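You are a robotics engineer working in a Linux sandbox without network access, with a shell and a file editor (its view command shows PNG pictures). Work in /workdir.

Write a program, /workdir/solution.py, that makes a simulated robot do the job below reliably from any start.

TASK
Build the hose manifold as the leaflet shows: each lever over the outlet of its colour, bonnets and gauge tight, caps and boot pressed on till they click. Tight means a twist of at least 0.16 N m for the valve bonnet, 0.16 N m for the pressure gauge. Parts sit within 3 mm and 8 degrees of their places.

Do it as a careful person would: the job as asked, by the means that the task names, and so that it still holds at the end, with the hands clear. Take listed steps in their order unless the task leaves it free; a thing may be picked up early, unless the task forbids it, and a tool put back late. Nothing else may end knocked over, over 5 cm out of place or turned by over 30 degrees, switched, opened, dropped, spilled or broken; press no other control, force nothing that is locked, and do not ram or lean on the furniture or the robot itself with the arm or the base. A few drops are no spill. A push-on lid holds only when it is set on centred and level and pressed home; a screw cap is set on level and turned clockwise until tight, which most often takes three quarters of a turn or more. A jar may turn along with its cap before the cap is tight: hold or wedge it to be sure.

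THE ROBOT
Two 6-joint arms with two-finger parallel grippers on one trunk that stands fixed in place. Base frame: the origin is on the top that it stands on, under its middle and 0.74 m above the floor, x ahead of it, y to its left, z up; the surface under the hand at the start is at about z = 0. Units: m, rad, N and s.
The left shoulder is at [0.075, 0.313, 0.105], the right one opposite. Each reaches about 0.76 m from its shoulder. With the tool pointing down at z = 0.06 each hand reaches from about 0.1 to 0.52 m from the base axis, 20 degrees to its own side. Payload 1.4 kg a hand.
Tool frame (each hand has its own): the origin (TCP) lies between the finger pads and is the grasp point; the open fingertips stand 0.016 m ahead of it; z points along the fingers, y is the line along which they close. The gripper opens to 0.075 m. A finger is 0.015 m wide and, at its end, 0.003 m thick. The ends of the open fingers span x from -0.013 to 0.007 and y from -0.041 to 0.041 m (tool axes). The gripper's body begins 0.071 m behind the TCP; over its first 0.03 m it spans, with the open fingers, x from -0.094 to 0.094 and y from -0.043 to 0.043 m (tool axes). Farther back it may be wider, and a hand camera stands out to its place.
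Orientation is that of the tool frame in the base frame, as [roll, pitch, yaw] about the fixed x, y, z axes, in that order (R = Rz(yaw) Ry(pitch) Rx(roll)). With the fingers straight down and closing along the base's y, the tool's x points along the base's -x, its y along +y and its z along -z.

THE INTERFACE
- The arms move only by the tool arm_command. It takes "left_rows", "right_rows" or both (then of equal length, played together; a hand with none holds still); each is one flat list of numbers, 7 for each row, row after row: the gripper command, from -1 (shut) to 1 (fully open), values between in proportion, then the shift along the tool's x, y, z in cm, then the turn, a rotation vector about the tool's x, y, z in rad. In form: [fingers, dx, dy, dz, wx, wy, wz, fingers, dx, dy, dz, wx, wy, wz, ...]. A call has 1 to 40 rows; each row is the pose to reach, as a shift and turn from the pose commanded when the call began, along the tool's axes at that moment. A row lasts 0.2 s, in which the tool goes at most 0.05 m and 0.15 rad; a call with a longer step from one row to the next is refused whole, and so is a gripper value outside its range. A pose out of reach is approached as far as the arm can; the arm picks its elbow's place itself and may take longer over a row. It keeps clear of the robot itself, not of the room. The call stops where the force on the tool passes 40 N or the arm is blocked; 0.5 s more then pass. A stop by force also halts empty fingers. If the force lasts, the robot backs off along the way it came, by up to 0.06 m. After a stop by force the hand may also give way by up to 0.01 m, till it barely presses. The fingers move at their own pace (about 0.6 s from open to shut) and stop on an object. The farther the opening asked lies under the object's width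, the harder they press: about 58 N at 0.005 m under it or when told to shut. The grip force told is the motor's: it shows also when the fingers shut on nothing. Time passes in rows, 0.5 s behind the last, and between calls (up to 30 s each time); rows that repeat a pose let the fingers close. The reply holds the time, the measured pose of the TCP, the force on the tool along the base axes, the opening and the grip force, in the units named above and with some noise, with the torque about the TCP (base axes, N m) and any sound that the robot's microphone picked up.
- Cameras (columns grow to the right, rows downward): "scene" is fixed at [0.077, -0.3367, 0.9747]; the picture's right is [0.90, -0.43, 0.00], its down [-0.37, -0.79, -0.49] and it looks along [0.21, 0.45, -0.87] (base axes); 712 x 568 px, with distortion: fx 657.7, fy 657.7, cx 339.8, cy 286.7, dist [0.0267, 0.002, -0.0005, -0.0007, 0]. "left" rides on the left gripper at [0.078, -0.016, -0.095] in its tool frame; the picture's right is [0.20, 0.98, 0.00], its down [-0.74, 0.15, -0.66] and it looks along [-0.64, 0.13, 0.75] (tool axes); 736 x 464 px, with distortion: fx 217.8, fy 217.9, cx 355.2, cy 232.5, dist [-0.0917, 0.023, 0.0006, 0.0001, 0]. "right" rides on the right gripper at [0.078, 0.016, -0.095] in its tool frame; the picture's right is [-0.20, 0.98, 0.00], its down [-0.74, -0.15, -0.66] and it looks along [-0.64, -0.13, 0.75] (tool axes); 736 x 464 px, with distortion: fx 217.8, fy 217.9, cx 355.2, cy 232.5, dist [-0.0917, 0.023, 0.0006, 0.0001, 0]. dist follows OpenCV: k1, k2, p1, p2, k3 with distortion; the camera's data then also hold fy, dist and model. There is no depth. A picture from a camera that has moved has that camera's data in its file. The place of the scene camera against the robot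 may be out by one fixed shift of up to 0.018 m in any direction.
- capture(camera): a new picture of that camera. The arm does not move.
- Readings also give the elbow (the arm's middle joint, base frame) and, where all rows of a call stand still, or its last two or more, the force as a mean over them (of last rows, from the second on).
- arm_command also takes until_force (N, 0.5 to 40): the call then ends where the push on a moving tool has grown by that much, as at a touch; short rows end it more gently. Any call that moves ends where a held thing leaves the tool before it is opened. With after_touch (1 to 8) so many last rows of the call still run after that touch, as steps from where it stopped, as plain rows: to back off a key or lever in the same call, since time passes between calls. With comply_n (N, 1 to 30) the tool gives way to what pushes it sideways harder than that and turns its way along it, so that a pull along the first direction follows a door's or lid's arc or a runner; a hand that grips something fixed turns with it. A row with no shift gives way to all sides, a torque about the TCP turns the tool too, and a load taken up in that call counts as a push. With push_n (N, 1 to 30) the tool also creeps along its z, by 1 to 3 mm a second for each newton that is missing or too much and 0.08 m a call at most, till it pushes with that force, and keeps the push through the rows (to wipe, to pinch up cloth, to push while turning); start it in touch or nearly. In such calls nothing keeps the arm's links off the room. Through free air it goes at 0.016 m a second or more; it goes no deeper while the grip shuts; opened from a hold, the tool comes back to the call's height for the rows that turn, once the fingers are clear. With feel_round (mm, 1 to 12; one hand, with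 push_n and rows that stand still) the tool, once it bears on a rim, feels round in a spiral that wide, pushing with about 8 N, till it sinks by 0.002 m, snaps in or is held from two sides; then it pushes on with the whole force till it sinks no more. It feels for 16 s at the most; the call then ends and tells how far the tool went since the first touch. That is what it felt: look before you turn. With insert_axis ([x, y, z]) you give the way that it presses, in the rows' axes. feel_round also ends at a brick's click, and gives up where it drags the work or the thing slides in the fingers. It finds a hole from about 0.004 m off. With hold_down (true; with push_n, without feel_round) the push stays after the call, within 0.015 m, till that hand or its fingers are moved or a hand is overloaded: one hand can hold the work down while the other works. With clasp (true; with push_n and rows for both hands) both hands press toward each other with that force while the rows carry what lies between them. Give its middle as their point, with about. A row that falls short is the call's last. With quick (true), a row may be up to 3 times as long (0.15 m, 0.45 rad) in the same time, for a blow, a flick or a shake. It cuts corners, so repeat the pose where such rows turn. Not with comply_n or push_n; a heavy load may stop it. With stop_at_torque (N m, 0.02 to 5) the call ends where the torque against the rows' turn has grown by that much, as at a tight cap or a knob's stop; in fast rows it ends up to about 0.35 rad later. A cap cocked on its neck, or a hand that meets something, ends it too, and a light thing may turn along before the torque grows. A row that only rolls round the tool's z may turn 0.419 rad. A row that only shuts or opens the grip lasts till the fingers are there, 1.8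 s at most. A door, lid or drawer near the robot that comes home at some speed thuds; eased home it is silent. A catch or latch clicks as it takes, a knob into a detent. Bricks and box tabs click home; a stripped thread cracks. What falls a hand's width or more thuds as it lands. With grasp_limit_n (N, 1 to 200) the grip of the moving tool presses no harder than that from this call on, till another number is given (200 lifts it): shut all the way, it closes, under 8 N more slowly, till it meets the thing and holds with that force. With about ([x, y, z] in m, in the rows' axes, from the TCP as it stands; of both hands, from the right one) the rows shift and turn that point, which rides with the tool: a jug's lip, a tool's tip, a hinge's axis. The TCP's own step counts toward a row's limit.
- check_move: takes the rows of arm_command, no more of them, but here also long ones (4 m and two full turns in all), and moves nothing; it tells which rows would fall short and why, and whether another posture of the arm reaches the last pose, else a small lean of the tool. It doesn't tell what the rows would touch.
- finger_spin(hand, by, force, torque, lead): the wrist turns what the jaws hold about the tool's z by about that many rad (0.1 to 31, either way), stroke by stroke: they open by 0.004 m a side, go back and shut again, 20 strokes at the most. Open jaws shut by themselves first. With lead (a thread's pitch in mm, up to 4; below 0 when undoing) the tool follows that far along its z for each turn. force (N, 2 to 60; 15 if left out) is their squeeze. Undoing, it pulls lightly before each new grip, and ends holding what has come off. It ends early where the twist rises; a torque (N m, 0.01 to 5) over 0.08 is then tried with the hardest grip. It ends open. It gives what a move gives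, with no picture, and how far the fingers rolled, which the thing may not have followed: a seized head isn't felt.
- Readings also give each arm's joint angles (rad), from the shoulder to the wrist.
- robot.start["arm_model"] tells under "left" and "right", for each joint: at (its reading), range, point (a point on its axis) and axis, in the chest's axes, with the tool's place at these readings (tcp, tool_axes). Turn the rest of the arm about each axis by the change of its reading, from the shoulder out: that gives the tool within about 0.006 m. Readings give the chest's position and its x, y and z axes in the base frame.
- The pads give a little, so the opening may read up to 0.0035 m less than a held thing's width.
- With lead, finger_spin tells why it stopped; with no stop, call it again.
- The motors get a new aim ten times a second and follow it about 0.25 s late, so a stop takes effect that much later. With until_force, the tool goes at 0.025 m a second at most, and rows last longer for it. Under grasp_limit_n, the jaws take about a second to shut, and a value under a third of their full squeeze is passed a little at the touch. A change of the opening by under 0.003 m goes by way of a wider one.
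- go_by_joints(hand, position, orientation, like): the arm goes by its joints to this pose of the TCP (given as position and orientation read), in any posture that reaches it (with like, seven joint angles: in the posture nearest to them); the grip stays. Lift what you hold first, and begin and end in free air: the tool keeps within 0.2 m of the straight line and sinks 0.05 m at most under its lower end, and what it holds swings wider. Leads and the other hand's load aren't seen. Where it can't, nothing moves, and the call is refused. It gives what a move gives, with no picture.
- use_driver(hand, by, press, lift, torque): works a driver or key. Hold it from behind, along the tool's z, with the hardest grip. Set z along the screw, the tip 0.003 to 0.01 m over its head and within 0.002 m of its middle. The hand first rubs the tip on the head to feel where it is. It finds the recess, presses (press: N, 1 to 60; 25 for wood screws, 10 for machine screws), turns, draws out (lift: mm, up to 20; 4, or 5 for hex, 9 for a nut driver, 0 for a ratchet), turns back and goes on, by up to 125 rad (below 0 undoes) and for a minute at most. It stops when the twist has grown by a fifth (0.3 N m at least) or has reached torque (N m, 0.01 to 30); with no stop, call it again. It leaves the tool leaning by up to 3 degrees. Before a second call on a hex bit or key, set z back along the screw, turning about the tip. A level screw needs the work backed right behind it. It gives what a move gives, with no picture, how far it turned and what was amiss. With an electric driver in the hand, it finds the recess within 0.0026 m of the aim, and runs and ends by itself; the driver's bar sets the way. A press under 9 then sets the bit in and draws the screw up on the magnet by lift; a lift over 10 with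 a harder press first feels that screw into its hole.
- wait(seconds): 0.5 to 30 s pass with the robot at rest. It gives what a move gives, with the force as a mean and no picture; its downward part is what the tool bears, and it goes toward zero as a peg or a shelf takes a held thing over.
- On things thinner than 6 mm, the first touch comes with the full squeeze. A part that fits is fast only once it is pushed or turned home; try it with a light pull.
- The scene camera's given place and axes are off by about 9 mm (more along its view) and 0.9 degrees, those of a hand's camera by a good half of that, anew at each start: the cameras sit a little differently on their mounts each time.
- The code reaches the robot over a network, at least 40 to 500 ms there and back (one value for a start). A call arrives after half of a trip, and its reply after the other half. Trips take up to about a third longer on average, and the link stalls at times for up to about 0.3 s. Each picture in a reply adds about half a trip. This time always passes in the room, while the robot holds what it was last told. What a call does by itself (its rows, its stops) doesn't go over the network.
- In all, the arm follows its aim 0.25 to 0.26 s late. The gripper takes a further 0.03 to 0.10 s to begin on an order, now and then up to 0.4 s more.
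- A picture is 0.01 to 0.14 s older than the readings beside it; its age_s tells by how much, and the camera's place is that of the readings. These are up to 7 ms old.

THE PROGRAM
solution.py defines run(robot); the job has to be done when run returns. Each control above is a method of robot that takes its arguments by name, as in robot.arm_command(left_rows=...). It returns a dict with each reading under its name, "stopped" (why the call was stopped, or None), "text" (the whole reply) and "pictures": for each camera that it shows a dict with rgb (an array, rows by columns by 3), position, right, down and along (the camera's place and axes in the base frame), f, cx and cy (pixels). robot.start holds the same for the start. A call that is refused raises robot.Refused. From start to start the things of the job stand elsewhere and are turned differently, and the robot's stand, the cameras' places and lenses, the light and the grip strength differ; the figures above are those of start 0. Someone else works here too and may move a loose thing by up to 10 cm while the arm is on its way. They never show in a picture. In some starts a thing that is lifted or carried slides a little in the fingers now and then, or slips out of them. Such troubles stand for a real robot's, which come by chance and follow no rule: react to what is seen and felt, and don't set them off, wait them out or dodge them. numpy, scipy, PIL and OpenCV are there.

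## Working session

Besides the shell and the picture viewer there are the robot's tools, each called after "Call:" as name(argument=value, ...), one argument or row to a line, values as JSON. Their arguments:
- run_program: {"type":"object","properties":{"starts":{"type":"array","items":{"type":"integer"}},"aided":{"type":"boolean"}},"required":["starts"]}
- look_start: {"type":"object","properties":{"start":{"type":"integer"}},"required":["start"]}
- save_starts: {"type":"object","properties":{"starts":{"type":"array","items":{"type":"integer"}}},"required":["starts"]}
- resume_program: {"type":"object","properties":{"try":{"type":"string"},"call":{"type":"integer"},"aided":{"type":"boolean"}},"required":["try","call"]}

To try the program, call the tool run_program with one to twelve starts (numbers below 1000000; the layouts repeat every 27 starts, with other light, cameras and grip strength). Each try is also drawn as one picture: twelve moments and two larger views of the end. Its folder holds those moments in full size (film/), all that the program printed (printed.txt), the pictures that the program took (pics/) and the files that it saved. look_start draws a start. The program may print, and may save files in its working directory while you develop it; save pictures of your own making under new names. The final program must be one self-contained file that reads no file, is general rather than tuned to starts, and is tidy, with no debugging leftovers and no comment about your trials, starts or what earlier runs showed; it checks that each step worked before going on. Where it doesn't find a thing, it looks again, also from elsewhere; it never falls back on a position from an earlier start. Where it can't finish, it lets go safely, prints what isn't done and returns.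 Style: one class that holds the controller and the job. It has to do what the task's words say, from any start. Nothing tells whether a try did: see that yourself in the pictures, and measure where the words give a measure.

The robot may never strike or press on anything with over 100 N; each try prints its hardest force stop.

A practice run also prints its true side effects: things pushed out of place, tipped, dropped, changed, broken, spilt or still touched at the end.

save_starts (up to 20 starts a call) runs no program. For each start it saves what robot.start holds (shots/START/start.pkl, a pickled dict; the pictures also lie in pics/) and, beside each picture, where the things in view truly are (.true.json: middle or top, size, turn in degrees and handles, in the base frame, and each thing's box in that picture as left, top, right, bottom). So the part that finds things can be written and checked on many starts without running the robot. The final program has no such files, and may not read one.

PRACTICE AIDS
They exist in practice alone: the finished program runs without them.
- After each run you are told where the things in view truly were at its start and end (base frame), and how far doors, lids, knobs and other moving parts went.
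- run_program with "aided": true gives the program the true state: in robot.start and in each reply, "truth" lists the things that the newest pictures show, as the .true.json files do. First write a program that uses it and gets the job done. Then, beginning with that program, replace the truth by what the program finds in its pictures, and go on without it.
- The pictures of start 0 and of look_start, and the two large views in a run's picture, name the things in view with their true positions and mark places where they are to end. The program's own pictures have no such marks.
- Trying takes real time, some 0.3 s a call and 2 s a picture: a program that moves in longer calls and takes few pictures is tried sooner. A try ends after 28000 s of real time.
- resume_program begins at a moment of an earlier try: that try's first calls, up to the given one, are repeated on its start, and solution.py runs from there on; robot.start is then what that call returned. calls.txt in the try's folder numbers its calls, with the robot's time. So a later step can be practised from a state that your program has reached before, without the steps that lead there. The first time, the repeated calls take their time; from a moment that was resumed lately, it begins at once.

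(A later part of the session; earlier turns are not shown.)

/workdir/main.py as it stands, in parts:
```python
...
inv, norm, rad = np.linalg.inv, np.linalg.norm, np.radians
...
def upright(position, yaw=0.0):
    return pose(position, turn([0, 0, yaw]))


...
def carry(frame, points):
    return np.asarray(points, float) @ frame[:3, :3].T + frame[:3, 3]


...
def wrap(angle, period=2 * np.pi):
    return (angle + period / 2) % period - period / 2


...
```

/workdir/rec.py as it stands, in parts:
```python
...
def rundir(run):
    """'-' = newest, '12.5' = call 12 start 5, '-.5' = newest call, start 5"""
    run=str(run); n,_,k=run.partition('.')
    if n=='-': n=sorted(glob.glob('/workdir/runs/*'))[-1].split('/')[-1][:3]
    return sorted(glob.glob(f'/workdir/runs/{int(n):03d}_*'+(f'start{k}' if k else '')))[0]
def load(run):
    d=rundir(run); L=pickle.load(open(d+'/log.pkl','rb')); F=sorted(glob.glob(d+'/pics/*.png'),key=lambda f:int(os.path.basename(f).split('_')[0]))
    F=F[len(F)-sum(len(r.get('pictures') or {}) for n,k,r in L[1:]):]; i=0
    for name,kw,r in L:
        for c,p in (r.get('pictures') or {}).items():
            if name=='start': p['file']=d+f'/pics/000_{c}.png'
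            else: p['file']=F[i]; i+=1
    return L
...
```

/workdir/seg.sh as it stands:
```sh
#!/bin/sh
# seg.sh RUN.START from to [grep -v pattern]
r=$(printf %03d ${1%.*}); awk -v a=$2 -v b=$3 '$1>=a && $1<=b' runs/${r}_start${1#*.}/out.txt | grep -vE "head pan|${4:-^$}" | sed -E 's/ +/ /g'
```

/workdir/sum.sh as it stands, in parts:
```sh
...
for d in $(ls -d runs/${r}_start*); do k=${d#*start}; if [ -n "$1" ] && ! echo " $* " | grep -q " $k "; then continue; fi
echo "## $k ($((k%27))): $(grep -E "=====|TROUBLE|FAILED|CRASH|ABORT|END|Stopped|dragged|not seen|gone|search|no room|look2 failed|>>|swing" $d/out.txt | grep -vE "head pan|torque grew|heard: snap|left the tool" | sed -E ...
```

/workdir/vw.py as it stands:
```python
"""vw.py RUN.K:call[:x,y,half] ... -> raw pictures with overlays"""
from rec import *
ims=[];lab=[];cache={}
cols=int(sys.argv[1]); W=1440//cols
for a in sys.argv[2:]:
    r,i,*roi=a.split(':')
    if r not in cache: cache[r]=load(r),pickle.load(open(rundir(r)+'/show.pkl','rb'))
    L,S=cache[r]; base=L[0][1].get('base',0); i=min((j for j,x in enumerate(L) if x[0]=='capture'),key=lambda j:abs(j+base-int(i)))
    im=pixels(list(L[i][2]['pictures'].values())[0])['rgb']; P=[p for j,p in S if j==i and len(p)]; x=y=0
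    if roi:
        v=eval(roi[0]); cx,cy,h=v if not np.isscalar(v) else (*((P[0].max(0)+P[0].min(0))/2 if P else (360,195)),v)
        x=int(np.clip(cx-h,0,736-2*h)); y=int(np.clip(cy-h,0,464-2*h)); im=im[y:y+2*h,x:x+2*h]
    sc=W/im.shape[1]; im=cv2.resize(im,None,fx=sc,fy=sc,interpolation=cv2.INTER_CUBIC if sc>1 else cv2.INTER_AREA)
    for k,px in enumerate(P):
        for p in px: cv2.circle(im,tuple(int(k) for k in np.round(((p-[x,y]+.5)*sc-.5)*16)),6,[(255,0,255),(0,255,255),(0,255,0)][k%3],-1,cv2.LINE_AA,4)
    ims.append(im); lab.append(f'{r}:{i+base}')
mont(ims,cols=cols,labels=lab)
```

Call:
run_program(
  starts=[128,130,131,133,134,113,114,115,143,118,120,121],
  aided=true,
)

```text
start 128: the program ran to its end; ended at 2367 s after 1157 calls; force stops 0; side effects: none; picture: runs/043_start128/film.png
truly, at the start (base frame, m): manifold body middle [0.383, 0.264, 0.04], turned -96.0 degrees; valve plug middle [0.314, 0.516, 0.052], turned -104.0 degrees; gland ring middle [0.585, 0.602, 0.007], turned -30.0 degrees; spacer collar middle [0.021, 0.074, 0.005], turned 96.0 degrees; valve lever middle [0.426, -0.02, 0.008], turned 15.0 degrees; valve plug middle [0.529, 0.467, 0.052], turned 16.0 degrees; gland ring middle [0.428, 0.437, 0.007], turned 68.0 degrees; spacer collar middle [0.309, 0.033, 0.005], turned -164.0 degrees; valve lever middle [0.434, -0.157, 0.008], turned 169.0 degrees; valve plug middle [0.09, 0.533, 0.052], turned 110.0 degrees; gland ring middle [0.615, 0.546, 0.007], turned 82.0 degrees; spacer collar middle [0.496, 0.056, 0.005], turned -113.0 degrees; valve lever middle [0.519, -0.101, 0.008], turned 132.0 degrees; valve bonnet middle [0.23, 0.597, 0.011], turned -81.0 degrees; stem cap middle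 [0.227, 0.012, 0.007], turned -135.0 degrees; valve bonnet middle [0.396, 0.548, 0.011], turned 64.0 degrees
truly, at the end (base frame, m): manifold body middle [0.383, 0.264, 0.04], turned -96.0 degrees; valve lever middle [0.327, 0.365, 0.099], turned -96.0 degrees; spacer collar middle [0.363, 0.362, 0.088], turned -103.0 degrees; valve lever middle [0.315, 0.272, 0.099], turned -97.0 degrees; spacer collar middle [0.342, 0.173, 0.088], turned -138.0 degrees; valve lever middle [0.304, 0.177, 0.1], turned -96.0 degrees; valve bonnet middle [0.353, 0.268, 0.073], turned -148.0 degrees; stem cap middle [0.364, 0.362, 0.118], turned -62.0 degrees; valve bonnet middle [0.363, 0.362, 0.073], turned 59.0 degrees; stem cap middle [0.352, 0.268, 0.118], turned -37.0 degrees; valve bonnet middle [0.342, 0.173, 0.073], turned -5.0 degrees; stem cap middle [0.341, 0.173, 0.118], turned 107.0 degrees; pressure gauge middle [0.434, 0.258, 0.089], turned 145.0 degrees; gauge boot middle [0.434, 0.258, 0.101], turned -152.0 degrees; gauge holder middle [0.22, 0.32, 0.01], turned -90.0 degrees
bonnet: the bonnet slipped out of the fingers
bonnet: the bonnet slipped out of the fingers
green lever: the green lever slipped out of the fingers

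start 130: the program ran to its end; ended at 2009 s after 1043 calls; force stops 0; side effects: none; picture: runs/043_start130/film.png
truly, at the start (base frame, m): manifold body middle [0.457, 0.229, 0.04], turned -101.0 degrees; valve plug middle [0.165, 0.319, 0.052], turned 123.0 degrees; spacer collar middle [0.291, 0.044, 0.005], turned -87.0 degrees; valve lever middle [0.314, -0.2, 0.008], turned -176.0 degrees; valve plug middle [0.574, 0.448, 0.052], turned 149.0 degrees; gland ring middle [0.259, 0.6, 0.007], turned -148.0 degrees; spacer collar middle [0.503, -0.094, 0.005], turned 37.0 degrees; valve lever middle [0.462, -0.286, 0.008], turned -132.0 degrees; valve plug middle [0.498, 0.492, 0.052], turned 73.0 degrees; gland ring middle [0.343, 0.651, 0.007], turned 147.0 degrees; spacer collar middle [0.229, 0.004, 0.005], turned 170.0 degrees; valve lever middle [0.429, 0.006, 0.008], turned 113.0 degrees; valve bonnet middle [0.298, 0.454, 0.011], turned 124.0 degrees; stem cap middle [0.132, -0.18, 0.007], turned 68.0 degrees; valve bonnet middle [0.659, 0.652, 0.011], turned -27.0 degrees; stem cap middle [0.295, -0.088, 0.007], turned 105.0 degrees
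truly, at the end (base frame, m): manifold body middle [0.457, 0.229, 0.04], turned -101.0 degrees; spacer collar middle [0.445, 0.328, 0.088], turned -40.0 degrees; valve lever middle [0.409, 0.335, 0.099], turned -100.0 degrees; spacer collar middle [0.427, 0.235, 0.088], turned 151.0 degrees; valve lever middle [0.391, 0.242, 0.099], turned -101.0 degrees; spacer collar middle [0.409, 0.142, 0.088], turned -157.0 degrees; valve lever middle [0.373, 0.149, 0.099], turned -101.0 degrees; valve bonnet middle [0.445, 0.328, 0.073], turned 108.0 degrees; stem cap middle [0.428, 0.235, 0.118], turned 124.0 degrees; valve bonnet middle [0.428, 0.235, 0.073], turned -43.0 degrees; stem cap middle [0.446, 0.328, 0.118], turned 169.0 degrees; valve bonnet middle [0.41, 0.142, 0.073], turned 163.0 degrees; stem cap middle [0.409, 0.142, 0.118], turned 109.0 degrees; pressure gauge middle [0.508, 0.22, 0.089], turned -174.0 degrees; gauge boot middle [0.508, 0.22, 0.101], turned 53.0 degrees; gauge holder middle [0.27, 0.27, 0.01], turned -90.0 degrees

start 131: the program ran to its end; ended at 2010 s after 1230 calls; force stops 0; side effects: none; picture: runs/043_start131/film.png
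truly, at the start (base frame, m): manifold body middle [0.46, 0.263, 0.04], turned -85.0 degrees; valve plug middle [0.122, 0.418, 0.052], turned -31.0 degrees; gland ring middle [0.236, 0.485, 0.007], turned 77.0 degrees; spacer collar middle [0.181, 0.334, 0.005], turned -115.0 degrees; valve lever middle [0.374, 0.081, 0.008], turned 110.0 degrees; valve plug middle [0.167, 0.561, 0.052], turned 171.0 degrees; gland ring middle [0.357, 0.445, 0.007], turned -16.0 degrees; spacer collar middle [0.529, 0.096, 0.005], turned -11.0 degrees; valve lever middle [0.683, -0.003, 0.008], turned 154.0 degrees; valve plug middle [0.516, 0.767, 0.052], turned 135.0 degrees; gland ring middle [0.319, 0.688, 0.007], turned 166.0 degrees; spacer collar middle [0.401, -0.042, 0.005], turned -174.0 degrees; valve lever middle [0.499, -0.136, 0.008], turned -87.0 degrees; valve bonnet middle [0.54, 0.55, 0.011], turned 130.0 degrees; stem cap middle [0.316, 0.162, 0.007], turned 67.0 degrees; valve bonnet middle [0.358, 0.547, 0.011], turned 55.0 degrees
truly, at the end (base frame, m): manifold body middle [0.46, 0.263, 0.04], turned -85.0 degrees; spacer collar middle [0.422, 0.356, 0.088], turned -169.0 degrees; valve lever middle [0.385, 0.352, 0.099], turned -85.0 degrees; spacer collar middle [0.43, 0.261, 0.088], turned 69.0 degrees; valve lever middle [0.392, 0.258, 0.099], turned -85.0 degrees; spacer collar middle [0.438, 0.167, 0.088], turned -147.0 degrees; valve lever middle [0.401, 0.165, 0.099], turned -87.0 degrees; valve bonnet middle [0.423, 0.355, 0.073], turned 129.0 degrees; stem cap middle [0.422, 0.355, 0.118], turned 75.0 degrees; valve bonnet middle [0.438, 0.166, 0.073], turned 11.0 degrees; stem cap middle [0.429, 0.261, 0.118], turned 167.0 degrees; valve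 bonnet middle [0.43, 0.261, 0.073], turned 168.0 degrees; stem cap middle [0.438, 0.166, 0.118], turned 127.0 degrees; pressure gauge middle [0.512, 0.267, 0.089], turned -27.0 degrees; gauge boot middle [0.512, 0.267, 0.101], turned 14.0 degrees; gauge holder middle [0.27, 0.37, 0.01], turned -90.0 degrees

start 133: the program ran to its end; ended at 1821 s after 1139 calls; force stops 0; side effects: none; picture: runs/043_start133/film.png
truly, at the start (base frame, m): manifold body middle [0.462, 0.142, 0.04], turned -91.0 degrees; valve plug middle [0.2, 0.194, 0.052], turned -105.0 degrees; gland ring middle [0.354, 0.492, 0.007], turned -100.0 degrees; spacer collar middle [0.553, -0.072, 0.005], turned 2.0 degrees; valve lever middle [0.325, -0.078, 0.008], turned -126.0 degrees; valve plug middle [0.431, 0.467, 0.052], turned 107.0 degrees; gland ring middle [0.497, 0.444, 0.007], turned 72.0 degrees; spacer collar middle [0.211, -0.079, 0.005], turned -160.0 degrees; valve lever middle [0.542, -0.235, 0.008], turned -13.0 degrees; valve plug middle [0.138, 0.503, 0.052], turned -156.0 degrees; gland ring middle [0.318, 0.353, 0.007], turned -18.0 degrees; spacer collar middle [0.123, 0.095, 0.005], turned -176.0 degrees; valve lever middle [0.453, -0.224, 0.008], turned 7.0 degrees; valve bonnet middle [0.364, 0.675, 0.011], turned 27.0 degrees; stem cap middle [0.365, -0.212, 0.007], turned 124.0 degrees; valve bonnet middle [0.474, 0.639, 0.011], turned -96.0 degrees
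truly, at the end (base frame, m): manifold body middle [0.462, 0.142, 0.04], turned -91.0 degrees; spacer collar middle [0.433, 0.237, 0.088], turned 119.0 degrees; valve lever middle [0.396, 0.238, 0.099], turned -91.0 degrees; spacer collar middle [0.43, 0.048, 0.088], turned -127.0 degrees; valve lever middle [0.396, 0.149, 0.099], turned -100.0 degrees; spacer collar middle [0.432, 0.142, 0.088], turned -129.0 degrees; valve lever middle [0.393, 0.049, 0.099], turned -91.0 degrees; valve bonnet middle [0.432, 0.142, 0.073], turned -30.0 degrees; stem cap middle [0.432, 0.143, 0.118], turned -133.0 degrees; valve bonnet middle [0.433, 0.237, 0.073], turned -128.0 degrees; stem cap middle [0.43, 0.048, 0.118], turned -53.0 degrees; valve bonnet middle [0.43, 0.047, 0.073], turned 65.0 degrees; stem cap middle [0.433, 0.238, 0.118], turned 0.0 degrees; pressure gauge middle [0.514, 0.141, 0.089], turned -80.0 degrees; gauge boot middle [0.514, 0.141, 0.101], turned -131.0 degrees; gauge holder middle [0.27, 0.27, 0.01], turned -90.0 degrees

start 134: the program ran to its end; ended at 2384 s after 1388 calls; force stops 0; side effects: none; picture: runs/043_start134/film.png
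truly, at the start (base frame, m): manifold body middle [0.463, 0.206, 0.04], turned -90.0 degrees; valve plug middle [0.319, 0.565, 0.052], turned -86.0 degrees; gland ring middle [0.518, 0.374, 0.007], turned -12.0 degrees; spacer collar middle [0.39, -0.235, 0.005], turned -120.0 degrees; valve lever middle [0.324, -0.104, 0.008], turned -172.0 degrees; valve plug middle [0.256, 0.569, 0.052], turned 99.0 degrees; gland ring middle [0.378, 0.517, 0.007], turned 87.0 degrees; spacer collar middle [0.313, -0.273, 0.005], turned 35.0 degrees; valve lever middle [0.433, -0.176, 0.008], turned -92.0 degrees; valve plug middle [0.512, 0.448, 0.052], turned 130.0 degrees; gland ring middle [0.528, 0.562, 0.007], turned 178.0 degrees; spacer collar middle [0.442, 0.014, 0.005], turned 13.0 degrees; valve lever middle [0.608, -0.04, 0.008], turned -28.0 degrees; valve bonnet middle [0.226, 0.41, 0.011], turned 11.0 degrees; stem cap middle [0.507, -0.224, 0.007], turned 95.0 degrees; valve bonnet middle [0.432, 0.446, 0.011], turned -38.0 degrees
truly, at the end (base frame, m): manifold body middle [0.463, 0.206, 0.04], turned -90.0 degrees; valve plug middle [0.433, 0.206, 0.068], turned 90.0 degrees; spacer collar middle [0.433, 0.206, 0.088], turned -1.0 degrees; valve lever middle [0.395, 0.302, 0.099], turned -91.0 degrees; spacer collar middle [0.433, 0.302, 0.088], turned -147.0 degrees; valve lever middle [0.55, -0.201, 0.011], turned -119.0 degrees; spacer collar middle [0.434, 0.112, 0.088], turned 8.0 degrees; valve lever middle [0.396, 0.113, 0.099], turned -90.0 degrees; valve bonnet middle [0.433, 0.206, 0.073], turned -32.0 degrees; stem cap middle [0.507, -0.224, 0.007], turned 95.0 degrees; valve bonnet middle [0.433, 0.111, 0.073], turned -71.0 degrees;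 stem cap middle [0.433, 0.112, 0.118], turned -67.0 degrees; valve bonnet middle [0.433, 0.301, 0.073], turned -69.0 degrees; stem cap middle [0.432, 0.302, 0.118], turned 3.0 degrees; pressure gauge middle [0.515, 0.207, 0.089], turned 129.0 degrees; gauge boot middle [0.515, 0.207, 0.101], turned 84.0 degrees
blue lever: the fingers did not get hold of the blue lever
yellow lever: the yellow lever slipped out of the fingers

start 113: the program ran to its end; ended at 2134 s after 1106 calls; force stops 0; side effects: none; picture: runs/043_start113/film.png
truly, at the start (base frame, m): manifold body middle [0.43, 0.206, 0.04], turned -90.0 degrees; valve plug middle [0.529, 0.446, 0.052], turned -98.0 degrees; gland ring middle [0.361, 0.394, 0.007], turned 14.0 degrees; spacer collar middle [0.298, 0.047, 0.005], turned -19.0 degrees; valve lever middle [0.165, -0.084, 0.008], turned 5.0 degrees; valve plug middle [0.434, 0.394, 0.052], turned 21.0 degrees; gland ring middle [0.313, 0.492, 0.007], turned -6.0 degrees; spacer collar middle [0.29, -0.32, 0.005], turned -179.0 degrees; valve lever middle [0.482, -0.177, 0.008], turned 118.0 degrees; valve plug middle [0.49, 0.383, 0.052], turned -100.0 degrees; gland ring middle [0.539, 0.603, 0.007], turned 68.0 degrees; spacer collar middle [0.571, 0.076, 0.005], turned 35.0 degrees; valve lever middle [0.439, -0.057, 0.008], turned -20.0 degrees; valve bonnet middle [0.258, 0.39, 0.011], turned 127.0 degrees; stem cap middle [0.329, -0.041, 0.007], turned 130.0 degrees; valve bonnet middle [0.444, 0.598, 0.011], turned -94.0 degrees
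truly, at the end (base frame, m): manifold body middle [0.43, 0.206, 0.04], turned -90.0 degrees; spacer collar middle [0.4, 0.112, 0.088], turned 19.0 degrees; valve lever middle [0.364, 0.302, 0.099], turned -90.0 degrees; spacer collar middle [0.4, 0.206, 0.088], turned -69.0 degrees; valve lever middle [0.364, 0.207, 0.099], turned -90.0 degrees; spacer collar middle [0.401, 0.302, 0.088], turned 117.0 degrees; valve lever middle [0.363, 0.115, 0.099], turned -96.0 degrees; valve bonnet middle [0.4, 0.207, 0.073], turned 106.0 degrees; stem cap middle [0.4, 0.112, 0.118], turned 148.0 degrees; valve bonnet middle [0.4, 0.112, 0.073], turned -142.0 degrees; stem cap middle [0.401, 0.302, 0.118], turned -172.0 degrees; valve bonnet middle [0.401, 0.302, 0.073], turned -95.0 degrees; stem cap middle [0.401, 0.206, 0.118], turned -169.0 degrees; pressure gauge middle [0.482, 0.206, 0.089], turned -117.0 degrees; gauge boot middle [0.482, 0.206, 0.101], turned 171.0 degrees; gauge holder middle [0.27, 0.27, 0.01], turned -90.0 degrees

start 114: the program ran to its end; ended at 2439 s after 1369 calls; force stops 0; side effects: none; picture: runs/043_start114/film.png
truly, at the start (base frame, m): manifold body middle [0.454, 0.225, 0.04], turned 177.0 degrees; valve plug middle [0.171, 0.214, 0.052], turned -111.0 degrees; gland ring middle [0.53, 0.494, 0.007], turned 19.0 degrees; spacer collar middle [0.23, -0.12, 0.005], turned 72.0 degrees; valve lever middle [0.144, -0.003, 0.008], turned 161.0 degrees; valve plug middle [0.341, 0.538, 0.052], turned -95.0 degrees; gland ring middle [0.452, 0.375, 0.007], turned -88.0 degrees; spacer collar middle [0.323, 0.028, 0.005], turned 78.0 degrees; valve lever middle [0.276, 0.083, 0.008], turned 90.0 degrees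; valve plug middle [0.677, 0.577, 0.052], turned 128.0 degrees; gland ring middle [0.63, 0.642, 0.007], turned 21.0 degrees; spacer collar middle [0.411, -0.096, 0.005], turned 108.0 degrees; valve lever middle [0.449, 0.011, 0.008], turned -49.0 degrees; valve bonnet middle [0.311, 0.629, 0.011], turned -118.0 degrees; stem cap middle [0.291, -0.069, 0.007], turned -67.0 degrees; valve bonnet middle [0.443, 0.598, 0.011], turned -88.0 degrees
truly, at the end (base frame, m): manifold body middle [0.454, 0.225, 0.04], turned 177.0 degrees; spacer collar middle [0.361, 0.26, 0.088], turned 133.0 degrees; valve lever middle [0.552, 0.287, 0.099], turned 178.0 degrees; spacer collar middle [0.455, 0.255, 0.088], turned 127.0 degrees; valve lever middle [0.457, 0.293, 0.099], turned 177.0 degrees; spacer collar middle [0.551, 0.25, 0.088], turned 150.0 degrees; valve lever middle [0.362, 0.298, 0.099], turned 178.0 degrees; valve bonnet middle [0.361, 0.26, 0.073], turned -160.0 degrees; stem cap middle [0.55, 0.25, 0.118], turned -15.0 degrees; valve bonnet middle [0.551, 0.25, 0.073], turned -115.0 degrees; stem cap middle [0.361, 0.261, 0.118], turned 58.0 degrees; valve bonnet middle [0.456, 0.255, 0.073], turned 51.0 degrees; stem cap middle [0.456, 0.256, 0.118], turned 71.0 degrees; pressure gauge middle [0.452, 0.173, 0.089], turned -123.0 degrees; gauge boot middle [0.452, 0.173, 0.101], turned -36.0 degrees; gauge holder middle [0.27, 0.32, 0.01], turned -90.0 degrees
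cap: the cap would not go on

start 115: the program ran to its end; ended at 2381 s after 1489 calls; force stops 5, the hardest at 40 N; side effects: none; picture: runs/043_start115/film.png
truly, at the start (base frame, m): manifold body middle [0.462, 0.313, 0.04], turned -87.0 degrees; valve plug middle [0.152, 0.332, 0.052], turned 139.0 degrees; gland ring middle [0.259, 0.173, 0.007], turned -87.0 degrees; spacer collar middle [0.32, 0.001, 0.005], turned 59.0 degrees; valve lever middle [0.375, 0.114, 0.008], turned 131.0 degrees; valve plug middle [0.359, 0.55, 0.052], turned 94.0 degrees; gland ring middle [0.534, 0.495, 0.007], turned -47.0 degrees; spacer collar middle [0.642, -0.021, 0.005], turned -151.0 degrees; valve lever middle [0.467, -0.093, 0.008], turned -94.0 degrees; valve plug middle [0.379, 0.485, 0.052], turned 140.0 degrees; gland ring middle [0.557, 0.752, 0.007], turned 110.0 degrees; spacer collar middle [0.626, -0.096, 0.005], turned -46.0 degrees; valve lever middle [0.483, 0.013, 0.008], turned 167.0 degrees; valve bonnet middle [0.338, 0.653, 0.011], turned -2.0 degrees; stem cap middle [0.373, -0.135, 0.007], turned 35.0 degrees; valve bonnet middle [0.702, 0.659, 0.011], turned 159.0 degrees
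truly, at the end (base frame, m): manifold body middle [0.462, 0.313, 0.04], turned -87.0 degrees; spacer collar middle [0.436, 0.217, 0.088], turned 95.0 degrees; valve lever middle [0.39, 0.405, 0.099], turned -87.0 degrees; spacer collar middle [0.427, 0.407, 0.088], turned -109.0 degrees; valve lever middle [0.394, 0.31, 0.099], turned -87.0 degrees; spacer collar middle [0.431, 0.312, 0.088], turned 79.0 degrees; valve lever middle [0.399, 0.215, 0.099], turned -87.0 degrees; valve bonnet middle [0.437, 0.217, 0.073], turned -48.0 degrees; stem cap middle [0.427, 0.407, 0.118], turned 105.0 degrees; valve bonnet middle [0.432, 0.312, 0.073], turned 144.0 degrees; stem cap middle [0.436, 0.217, 0.118], turned 1.0 degrees; valve bonnet middle [0.427, 0.406, 0.073], turned 70.0 degrees; stem cap middle [0.431, 0.312, 0.118], turned -58.0 degrees; pressure gauge middle [0.514, 0.316, 0.089], turned 121.0 degrees; gauge boot middle [0.514, 0.316, 0.101], turned 68.0 degrees; gauge holder middle [0.237, 0.372, 0.01], turned -70.0 degrees
bonnet: the bonnet could not be picked up

start 143: the program ran to its end; ended at 2013 s after 1137 calls; force stops 0; side effects: none; picture: runs/043_start143/film.png
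truly, at the start (base frame, m): manifold body middle [0.468, 0.269, 0.04], turned -90.0 degrees; valve plug middle [0.34, 0.445, 0.052], turned 42.0 degrees; gland ring middle [0.312, 0.613, 0.007], turned -123.0 degrees; spacer collar middle [0.442, -0.001, 0.005], turned 39.0 degrees; valve lever middle [0.151, 0.018, 0.008], turned 136.0 degrees; valve plug middle [0.189, 0.296, 0.052], turned 150.0 degrees; gland ring middle [0.351, 0.691, 0.007], turned -107.0 degrees; spacer collar middle [0.285, 0.068, 0.005], turned -5.0 degrees; valve lever middle [0.362, -0.137, 0.008], turned -7.0 degrees; valve plug middle [0.317, 0.55, 0.052], turned -30.0 degrees; gland ring middle [0.208, 0.596, 0.007], turned 156.0 degrees; spacer collar middle [0.231, 0.069, 0.005], turned -80.0 degrees; valve lever middle [0.448, -0.115, 0.008], turned -107.0 degrees; valve bonnet middle [0.118, 0.418, 0.011], turned -84.0 degrees; stem cap middle [0.163, 0.097, 0.007], turned 16.0 degrees; valve bonnet middle [0.513, 0.702, 0.011], turned 83.0 degrees
truly, at the end (base frame, m): manifold body middle [0.468, 0.269, 0.04], turned -90.0 degrees; spacer collar middle [0.438, 0.174, 0.088], turned 57.0 degrees; valve lever middle [0.401, 0.364, 0.099], turned -90.0 degrees; spacer collar middle [0.438, 0.364, 0.088], turned 51.0 degrees; valve lever middle [0.401, 0.268, 0.099], turned -90.0 degrees; valve lever middle [0.4, 0.174, 0.099], turned -90.0 degrees; valve bonnet middle [0.438, 0.269, 0.073], turned -91.0 degrees; stem cap middle [0.438, 0.268, 0.118], turned 75.0 degrees; valve bonnet middle [0.438, 0.364, 0.073], turned 68.0 degrees; stem cap middle [0.439, 0.364, 0.118], turned 63.0 degrees; valve bonnet middle [0.438, 0.174, 0.073], turned -142.0 degrees; stem cap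 middle [0.437, 0.173, 0.118], turned 11.0 degrees; pressure gauge middle [0.52, 0.269, 0.089], turned 65.0 degrees; gauge boot middle [0.52, 0.269, 0.101], turned 173.0 degrees; gauge holder middle [0.27, 0.32, 0.01], turned -90.0 degrees

start 118: the program ran to its end; ended at 2074 s after 1217 calls; force stops 0; side effects: none; picture: runs/043_start118/film.png
truly, at the start (base frame, m): manifold body middle [0.458, 0.251, 0.04], turned 2.0 degrees; valve plug middle [0.332, 0.037, 0.052], turned -143.0 degrees; gland ring middle [0.302, 0.424, 0.007], turned 46.0 degrees; spacer collar middle [0.503, 0.029, 0.005], turned -58.0 degrees; valve lever middle [0.386, -0.27, 0.008], turned 150.0 degrees; valve plug middle [0.381, 0.465, 0.052], turned -86.0 degrees; gland ring middle [0.485, 0.665, 0.007], turned -26.0 degrees; spacer collar middle [0.416, 0.096, 0.005], turned -88.0 degrees; valve lever middle [0.495, -0.167, 0.008], turned 59.0 degrees; valve plug middle [0.52, 0.587, 0.052], turned -77.0 degrees; gland ring middle [0.22, 0.439, 0.007], turned 130.0 degrees; spacer collar middle [0.533, -0.042, 0.005], turned 168.0 degrees; valve lever middle [0.207, -0.052, 0.008], turned 156.0 degrees; valve bonnet middle [0.481, 0.426, 0.011], turned 172.0 degrees; stem cap middle [0.416, 0.019, 0.007], turned -168.0 degrees; valve bonnet middle [0.302, 0.648, 0.011], turned 166.0 degrees
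truly, at the end (base frame, m): manifold body middle [0.458, 0.251, 0.04], turned 2.0 degrees; spacer collar middle [0.554, 0.224, 0.088], turned -20.0 degrees; valve lever middle [0.364, 0.181, 0.099], turned -1.0 degrees; spacer collar middle [0.459, 0.221, 0.088], turned -100.0 degrees; valve lever middle [0.46, 0.183, 0.099], turned 1.0 degrees; spacer collar middle [0.364, 0.218, 0.088], turned -172.0 degrees; valve lever middle [0.555, 0.187, 0.099], turned 3.0 degrees; valve bonnet middle [0.364, 0.218, 0.073], turned -126.0 degrees; stem cap middle [0.459, 0.221, 0.118], turned -141.0 degrees; valve bonnet middle [0.554, 0.224, 0.073], turned 119.0 degrees; stem cap middle [0.553, 0.224, 0.118], turned 141.0 degrees; valve bonnet middle [0.459, 0.221, 0.073], turned 173.0 degrees; stem cap middle [0.364, 0.218, 0.118], turned 162.0 degrees; pressure gauge middle [0.457, 0.303, 0.089], turned 43.0 degrees; gauge boot middle [0.457, 0.303, 0.101], turned -162.0 degrees; gauge holder middle [0.27, 0.27, 0.01], turned -90.0 degrees

start 120: the program ran to its end; ended at 2481 s after 1324 calls; force stops 0; side effects: none; picture: runs/043_start120/film.png
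truly, at the start (base frame, m): manifold body middle [0.384, 0.28, 0.04], turned -93.0 degrees; valve plug middle [0.125, 0.17, 0.052], turned -167.0 degrees; gland ring middle [0.513, 0.594, 0.007], turned 158.0 degrees; spacer collar middle [0.228, -0.184, 0.005], turned -91.0 degrees; valve lever middle [0.054, 0.134, 0.008], turned -179.0 degrees; valve plug middle [0.538, 0.675, 0.052], turned -103.0 degrees; gland ring middle [0.121, 0.5, 0.007], turned -172.0 degrees; spacer collar middle [0.501, -0.089, 0.005], turned 177.0 degrees; valve lever middle [0.491, -0.015, 0.008], turned -52.0 degrees; valve plug middle [0.465, 0.526, 0.052], turned 37.0 degrees; gland ring middle [0.218, 0.399, 0.007], turned -35.0 degrees; spacer collar middle [0.46, 0.057, 0.005], turned -75.0 degrees; valve lever middle [0.45, -0.187, 0.008], turned -93.0 degrees; valve bonnet middle [0.36, 0.627, 0.011], turned 45.0 degrees; stem cap middle [0.333, -0.046, 0.007], turned -150.0 degrees; valve bonnet middle [0.312, 0.495, 0.011], turned -168.0 degrees
truly, at the end (base frame, m): manifold body middle [0.384, 0.28, 0.04], turned -93.0 degrees; spacer collar middle [0.359, 0.377, 0.088], turned -2.0 degrees; valve lever middle [0.321, 0.379, 0.099], turned -93.0 degrees; valve lever middle [0.317, 0.283, 0.099], turned -93.0 degrees; spacer collar middle [0.349, 0.187, 0.088], turned -81.0 degrees; valve lever middle [0.311, 0.19, 0.1], turned -94.0 degrees; valve bonnet middle [0.359, 0.377, 0.073], turned 29.0 degrees; stem cap middle [0.348, 0.188, 0.118], turned -120.0 degrees; valve bonnet middle [0.354, 0.282, 0.073], turned 148.0 degrees; stem cap middle [0.354, 0.281, 0.118], turned -8.0 degrees; valve bonnet middle [0.349, 0.187, 0.073], turned 142.0 degrees; stem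 cap middle [0.358, 0.377, 0.118], turned -75.0 degrees; pressure gauge middle [0.436, 0.277, 0.089], turned 145.0 degrees; gauge boot middle [0.436, 0.277, 0.101], turned -104.0 degrees; gauge holder middle [0.22, 0.32, 0.01], turned -90.0 degrees
ring: the ring would not go on
green lever: the green lever slipped out of the fingers

start 121: the program ran to its end; ended at 1985 s after 1275 calls; force stops 0; side effects: none; picture: runs/043_start121/film.png
truly, at the start (base frame, m): manifold body middle [0.474, 0.2, 0.04], turned -88.0 degrees; valve plug middle [0.149, 0.292, 0.052], turned 91.0 degrees; gland ring middle [0.324, 0.465, 0.007], turned -163.0 degrees; spacer collar middle [0.292, 0.049, 0.005], turned -144.0 degrees; valve lever middle [0.227, -0.227, 0.008], turned -161.0 degrees; valve plug middle [0.358, 0.401, 0.052], turned 150.0 degrees; gland ring middle [0.264, 0.183, 0.007], turned -42.0 degrees; spacer collar middle [0.218, -0.06, 0.005], turned -44.0 degrees; valve lever middle [0.44, -0.28, 0.008], turned -23.0 degrees; gland ring middle [0.259, 0.392, 0.007], turned -110.0 degrees; spacer collar middle [0.471, 0.038, 0.005], turned -4.0 degrees; valve lever middle [0.513, -0.095, 0.008], turned -15.0 degrees; valve bonnet middle [0.442, 0.581, 0.011], turned -53.0 degrees; stem cap middle [0.316, -0.005, 0.007], turned -61.0 degrees; valve bonnet middle [0.167, 0.373, 0.011], turned -137.0 degrees; stem cap middle [0.632, -0.229, 0.007], turned 12.0 degrees
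truly, at the end (base frame, m): manifold body middle [0.474, 0.2, 0.04], turned -88.0 degrees; spacer collar middle [0.447, 0.104, 0.088], turned -125.0 degrees; valve lever middle [0.402, 0.292, 0.099], turned -88.0 degrees; spacer collar middle [0.444, 0.198, 0.088], turned 3.0 degrees; valve lever middle [0.407, 0.197, 0.099], turned -88.0 degrees; spacer collar middle [0.439, 0.293, 0.088], turned -47.0 degrees; valve lever middle [0.41, 0.103, 0.099], turned -88.0 degrees; valve bonnet middle [0.444, 0.198, 0.073], turned -87.0 degrees; stem cap middle [0.447, 0.104, 0.118], turned -38.0 degrees; valve bonnet middle [0.44, 0.293, 0.073], turned 175.0 degrees; stem cap middle [0.439, 0.293, 0.118], turned 158.0 degrees; valve bonnet middle [0.448, 0.103, 0.073], turned 68.0 degrees; stem cap middle [0.444, 0.198, 0.118], turned -166.0 degrees; pressure gauge middle [0.526, 0.202, 0.089], turned 171.0 degrees; gauge boot middle [0.526, 0.202, 0.101], turned -41.0 degrees; gauge holder middle [0.27, 0.27, 0.01], turned -90.0 degrees
```

```bash
cd /workdir; for d in runs/043_*; do k=${d#*start}; echo "## $k: $(grep -E "TROUBLE|FAILED|CRASH|ABORT|dragged|search|swing|turn over|STEP|>>" $d/out.txt | grep -vE "head pan|torque grew|heard: snap|left the tool" | sed -E 's/ +/ /g; s/dragged to.*/dragged/; s/stopped in row [0-9]+ //' | cut -c1-60 | tr '\n' ';')"; grep FINAL $d/out.txt | grep -oE "lever\([^)]*\)" | tr '\n' ' '; echo; done
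```

```text
## 113: 
lever(-66,96,99,y0,t4) lever(-66,1,99,y0,t4) lever(-67,-91,99,y-6,t4) 
## 114: 287 dragged;883 swing 41.9;993 swing 32.9;1051 swing 24.5;1179 >> heard: pop;1195 TROUBLE the cap would not go on;
lever(-67,95,99,y1,t4) lever(-68,-1,99,y0,t4) lever(-68,-96,99,y1,t4) 
## 115: 400 dragged;604 >> (left hand): the force on the tool passed its limit a;604 dragged;618 dragged;630 dragged;642 dragged;652 dragged;664 dragged;673 dragged;685 >> (left hand): the force on the tool passed its limit a;685 dragged;698 dragged;708 dragged;719 dragged;730 dragged;741 >> (left hand): the force on the tool passed its limit a;741 dragged;754 >> (left hand): the force on the tool passed its limit a;754 dragged;756 TROUBLE the bonnet could not be picked up;776 dragged;787 >> (left hand): the force on the tool passed its limit a;787 dragged;802 >> (left hand): the arm was blocked (hand on something o;802 dragged;1091 >> (left hand): the arm was blocked (hand on something ;1091 dragged;1105 dragged;1148 >> (left hand): the arm was blocked (hand on something ;1148 dragged;
lever(-67,96,99,y0,t4) lever(-68,1,99,y0,t4) lever(-68,-95,99,y0,t4) 
## 118: 930 swing -63.4;940 swing -3.5;1032 swing -48.1;1117 swing -48.0;
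lever(-67,96,99,y-3,t4) lever(-68,0,99,y-1,t4) lever(-67,-95,99,y1,t4) 
## 120: 346 TROUBLE the ring would not go on;989 TROUBLE the green lever slipped out of the fingers;1008 search green lever;1071 STEP [-1.7] 0.99 0.64;
lever(-68,96,99,y0,t4) lever(-67,-1,99,y0,t4) lever(-68,-94,100,y-1,t4) 
## 121: 
lever(-69,94,99,y0,t4) lever(-67,-1,99,y0,t4) lever(-67,-95,99,y0,t4) 
## 128: 183 dragged;199 dragged;376 TROUBLE the bonnet slipped out of the fingers;395 TROUBLE the bonnet slipped out of the fingers;406 search bonnet;846 >> heard: thud;846 TROUBLE the green lever slipped out of the fingers;863 search green lever;889 STEP [-1.8] 0.98 1.00;
lever(-66,95,99,y0,t4) lever(-68,1,99,y-1,t4) lever(-69,-95,100,y0,t4) 
## 130: 474 >> (left hand): the arm was blocked (hand on something o;474 dragged;
lever(-67,95,99,y1,t4) lever(-67,0,99,y0,t4) lever(-67,-95,99,y0,t4) 
## 131: 975 >> (right hand): the arm was blocked (hand on something ;975 dragged;991 dragged;
lever(-67,95,99,y0,t4) lever(-68,1,99,y0,t4) lever(-67,-92,99,y-2,t4) 
## 133: 
lever(-68,95,99,y0,t4) lever(-66,6,99,y-9,t4) lever(-67,-94,99,y0,t4) 
## 134: 898 dragged;932 TROUBLE the fingers did not get hold of the blue lever;966 dragged;1089 TROUBLE the yellow lever slipped out of the fingers;1110 search yellow lever;1178 >> (left hand): the arm was blocked (hand on something ;1178 dragged;1180 search yellow lever;1243 >> (left hand): the arm was blocked (hand on something ;1243 dragged;1256 dragged;1267 >> (left hand): the arm was blocked (hand on something ;1267 dragged;1281 dragged;1283 FAILED yellow lever yellow no yellow lever is within re;
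lever(-68,96,99,y-1,t4) lever(-67,-93,99,y0,t4) 
## 143: 
lever(-67,95,99,y0,t4) lever(-67,-1,99,y0,t4) lever(-68,-95,99,y0,t4) 
```

```bash
cd /workdir; export OMP_NUM_THREADS=1 OPENBLAS_NUM_THREADS=1; cat > x8.py <<'E'
from rec import *
import main
for run in sys.argv[1:]:
    L=load(run); last={}; out=[]
    marks={int(l.split()[0]):' '.join(l.split()[2:5]) for l in open(rundir(run)+'/out.txt') if '=====' in l}
    for i,(n,k,r) in enumerate(L):
        if i in marks and ('lever' in marks[i] or 'cap' in marks[i]): out.append('\n  |%d %s'%(i,marks[i]))
        T=r.get('truth') or []; B=next((t for t in T if 'body' in t['name']),None)
        if n!='capture' or not B: continue
        for t in T:
            if 'lever' in t['name'] and 0.095<t['centre'][2]<0.103:
                p=main.carry(np.linalg.inv(main.upright(np.array(B['centre'])*[1,1,0],np.radians(B['yaw']+90))),t['centre']); key=round(p[1]/0.095); y=round(np.degrees(main.wrap(np.radians(t['yaw']-B['yaw']))))
                if abs(last.get(key,99)-y)>1: out.append('%d:v%d=%d'%(i,key,y)); last[key]=y
    print(run,*out)
E
python3 x8.py 43.133 43.113 43.131; grep -E "pick|CHECK" runs/043_start133/out.txt | tail -12 | cut -c1-140
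```

```text
43.133 
  |819 blue lever blue 
  |907 yellow lever yellow 907:v-1=0 
  |990 green lever green 990:v0=0 
  |1031 cap blue t=1655 1031:v1=0 
  |1058 cap yellow t=1690 
  |1113 cap green t=1781 1125:v0=-8
43.113 
  |829 blue lever blue 
  |905 yellow lever yellow 905:v-1=-1 
  |975 green lever green 975:v0=0 
  |1032 cap blue t=2014 1032:v1=0 
  |1055 cap yellow t=2050 
  |1077 cap green t=2085 1092:v-1=-7
43.131 
  |888 blue lever blue 
  |951 yellow lever yellow 951:v-1=0 
  |1058 green lever green 1058:v0=0 1087:v-1=-3 
  |1134 cap blue t=1863 1134:v1=0 
  |1179 cap yellow t=1932 
  |1203 cap green t=1969
918 pick yellow lever right [531.0 -261.4 7.5] yaw -108 tilt 10 skew 0 room 16 relay
938 pick yellow lever left [123.2 35.4 7.5] yaw 1 tilt 10 skew 0 room 31 direct
990   CHECK yellow lever 0.99 [-0.1 0.2 -2.0] heading -0.3  0.99 0.74 0.61 0.51
996 pick green lever left [301.6 -68.4 7.5] yaw 20 tilt 13 skew 0 room 11 direct
1031   CHECK green lever 0.89 [-0.1 0.6 -1.7] heading 0.3  0.89 0.83 0.54 0.40
1031 pick cap left [416.4 -83.7 5.1] yaw 15 tilt 19 skew 0 room 11 direct
1058   CHECK cap 0.94 [-0.1 -0.2 0.7] heading 0.0 fast 0.93 0.94
1058 pick cap right [358.3 -215.9 5.1] yaw 0 tilt 10 skew 0 room 56 relay
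1080 pick cap left [138.1 -24.4 5.1] yaw 0 tilt 10 skew 0 room 32 direct
1113   CHECK cap 0.88 [-0.0 -0.2 0.6] heading 0.0 fast 0.88 0.87
1113 pick cap left [320.7 160.2 5.1] yaw 0 tilt 31 skew 0 room 3 direct
1136   CHECK cap 0.91 [0.2 -0.2 -0.5] heading 0.0 fast 0.91 0.45
```

```bash
cd /workdir; ./seg.sh 43.134 1085 1290 "steer|touch|check|held|look2" | cut -c1-170 | head -50
```

```text
1085 TOUCH right -3.0 r 0.41 [-0.4 2.1 0.3]
1086 width 0.022 [2.0 0.0 1.0]
1088 put down yellow lever [260.0 20.0 0.0] 0 [0.0 0.0 1000.0]
1089 TROUBLE the yellow lever slipped out of the fingers
1097 station 0.63 [-0.4 1.3 -0.0]
1097 CHECK yellow lever 0.23 [0.0 0.4 -1.2] heading -0.2 0.23 0.19 0.23 0.20
1097 TRUTH lever [0.396, 0.113, 0.099] -90 4 [0.088, 0.11]
1099 station 0.66 [0.1 0.9 -0.0]
1099 CHECK yellow lever 0.21 [-0.0 -0.0 1.7] heading 3.0 0.21 0.16 0.14 0.03
1099 TRUTH lever [0.396, 0.113, 0.099] -90 4 [0.088, 0.11]
1101 station 0.66 [0.2 -2.1 -0.0]
1101 CHECK yellow lever 0.16 [-0.0 -0.0 -4.8] heading -1.0 0.16 0.13 0.07 0.05
1101 TRUTH lever [0.396, 0.113, 0.099] -90 4 [0.088, 0.11]
1103 station 0.67 [0.3 2.7 -0.0]
1109 flats 0.0066
1109 TRUTH plug [0.433, 0.206, 0.068] 90 0 [0.016, 0.12]
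1110 search yellow lever
1165 drag yellow lever left [563.3 -198.2 11.1] [-21.6 12.6 0.0] [589.1 -583.3 -559.2]
1169 look1 [-2.1 -2.1 -0.0] 0.78
1177 on top [3.9 -3.3 21.9]
1177 TRUTH lever [0.572, -0.217, 0.011] -121 90 [-0.001, 0.023]
1178 >> stopped in row 12 (left hand): the arm was blocked (hand on something outside); the commanded pose is now the measured one
1178 dragged to [-19.1 13.6 -0.6] [-2.3, 2.0, 1.9]
1180 search yellow lever
1231 drag yellow lever left [545.0 -185.0 11.1] [21.9 -12.1 0.0] [586.2 -586.3 -559.2]
1235 look1 [-1.0 -1.5 0.0] 0.79
1242 on top [2.9 -1.5 22.5]
1242 TRUTH lever [0.554, -0.203, 0.011] -120 90 [-0.001, 0.023]
1243 >> stopped in row 12 (left hand): the arm was blocked (hand on something outside); the commanded pose is now the measured one
1243 dragged to [16.3 -13.9 -1.3] [-0.9, 0.4, 1.1]
1245 drag yellow lever left [559.6 -200.0 11.1] [-22.0 11.9 0.0] [586.0 -586.5 -559.2]
1249 look1 [-1.5 2.0 0.0] 0.74
1255 on top [1.4 -3.6 23.2]
1255 TRUTH lever [0.569, -0.218, 0.011] -121 90 [-0.001, 0.023]
1256 dragged to [-21.7 15.0 -7.0] [7.7, -5.1, 7.7]
1258 drag yellow lever left [538.0 -184.1 11.1] [21.6 -12.5 0.0] [582.4 -590.0 -559.2]
1260 look1 [5.3 -1.5 0.0] 0.77
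1266 on top [1.1 -3.1 22.9]
1266 TRUTH lever [0.552, -0.202, 0.011] -120 90 [-0.001, 0.023]
1267 >> stopped in row 12 (left hand): the arm was blocked (hand on something outside); the commanded pose is now the measured one
1267 dragged to [16.7 -13.1 -1.2] [-0.7, -0.1, 2.0]
1269 drag yellow lever left [558.6 -197.7 11.1] [-22.0 11.9 0.0] [586.7 -585.7 -559.2]
1273 look1 [1.9 1.3 0.0] 0.77
1280 on top [0.9 -3.5 22.9]
1280 TRUTH lever [0.568, -0.217, 0.011] -121 90 [-0.001, 0.023]
1281 dragged to [-22.7 15.5 -6.6] [8.5, -5.0, 7.9]
1283 FAILED yellow lever yellow no yellow lever is within reach
1283 ===== green lever green t=2240 real=2234
1286 station 0.67 [1.4 1.3 0.0]
1290 flats 0.0066
```

```bash
cd /workdir; export OMP_NUM_THREADS=1 OPENBLAS_NUM_THREADS=1; ./seg.sh 43.133 1113 1128 "steer|touch|check" | cut -c1-150; ./seg.sh 43.113 1077 1096 "steer|touch|check" | cut -c1-150;  ./seg.sh 43.131 1066 1090 "steer|touch|check|look|held" | cut -c1-150; python3 vw.py 2 43.133:1117 43.133:1125 43.113:1084 43.113:1092
```

```text
1113 station 0.57 [-0.5 1.1 -0.0]
1113 CHECK cap 0.88 [-0.0 -0.2 0.6] heading 0.0 fast 0.88 0.87
1113 TRUTH cap [0.431, 0.143, 0.118] -125 0 [0.111, 0.124]
1113 ===== cap green t=1781 real=1987
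1113 pick cap left [320.7 160.2 5.1] yaw 0 tilt 31 skew 0 room 3 direct
1115 look1 [-0.2 -0.1 -0.0] 0.83
1118 look2 [-1.6 0.5 0.0] 0.65 depth z -2.3
1122 TOUCH left 0.2 r 0.30 [-2.3 1.5 -1.0]
1123 width 0.0179 [8.8 0.0 1.4]
1125 held 0.65 [8.2 0.2 1.0] axis [13.1 -20.2]
1127 held 0.76 [8.2 0.3 1.0] axis [9.6 -9.0]
1127 station 0.56 [-0.6 -0.9 0.0]
1077 station 0.76 [0.6 1.3 -0.0]
1077 CHECK cap 0.96 [0.0 -0.3 0.0] heading 0.0 fast 0.95 0.96
1077 TRUTH cap [0.4, 0.112, 0.118] 153 0 [0.111, 0.124]
1077 ===== cap green t=2085 real=2186
1077 pick cap left [302.2 127.0 5.1] yaw 15 tilt 31 skew 0 room 1 direct
1079 look1 [-0.5 -0.0 0.0] 0.88
1082 look2 [-0.2 -0.1 0.0] 0.74 depth z -1.5
1089 TOUCH left 0.3 r 0.30 [-1.9 0.6 -0.5]
1090 width 0.0178 [7.8 0.0 1.5]
1092 held 0.58 [7.5 0.3 1.2] axis [2.3 1.4]
1094 held 0.94 [7.6 0.3 1.3] axis [20.8 -4.8]
1094 station 0.64 [-0.6 -0.2 -0.0]
1096 held 0.93 [7.6 0.3 1.3] axis [32.2 -10.8]
1096 station 0.61 [0.1 -0.3 -0.0]
1066 pick green lever right [386.8 90.7 7.5] yaw -19 tilt 28 skew 12 room 11 relay
1077 TOUCH right 3.8 r 0.50 [-5.8 -3.0 -2.2]
1084 TOUCH right 0.4 r 0.51 [4.5 1.4 -0.6]
1085 width 0.0192 [51.1 0.8 -18.7]
1087 put down green lever [140.0 -20.0 0.0] 0 [0.0 0.0 1000.0]
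```

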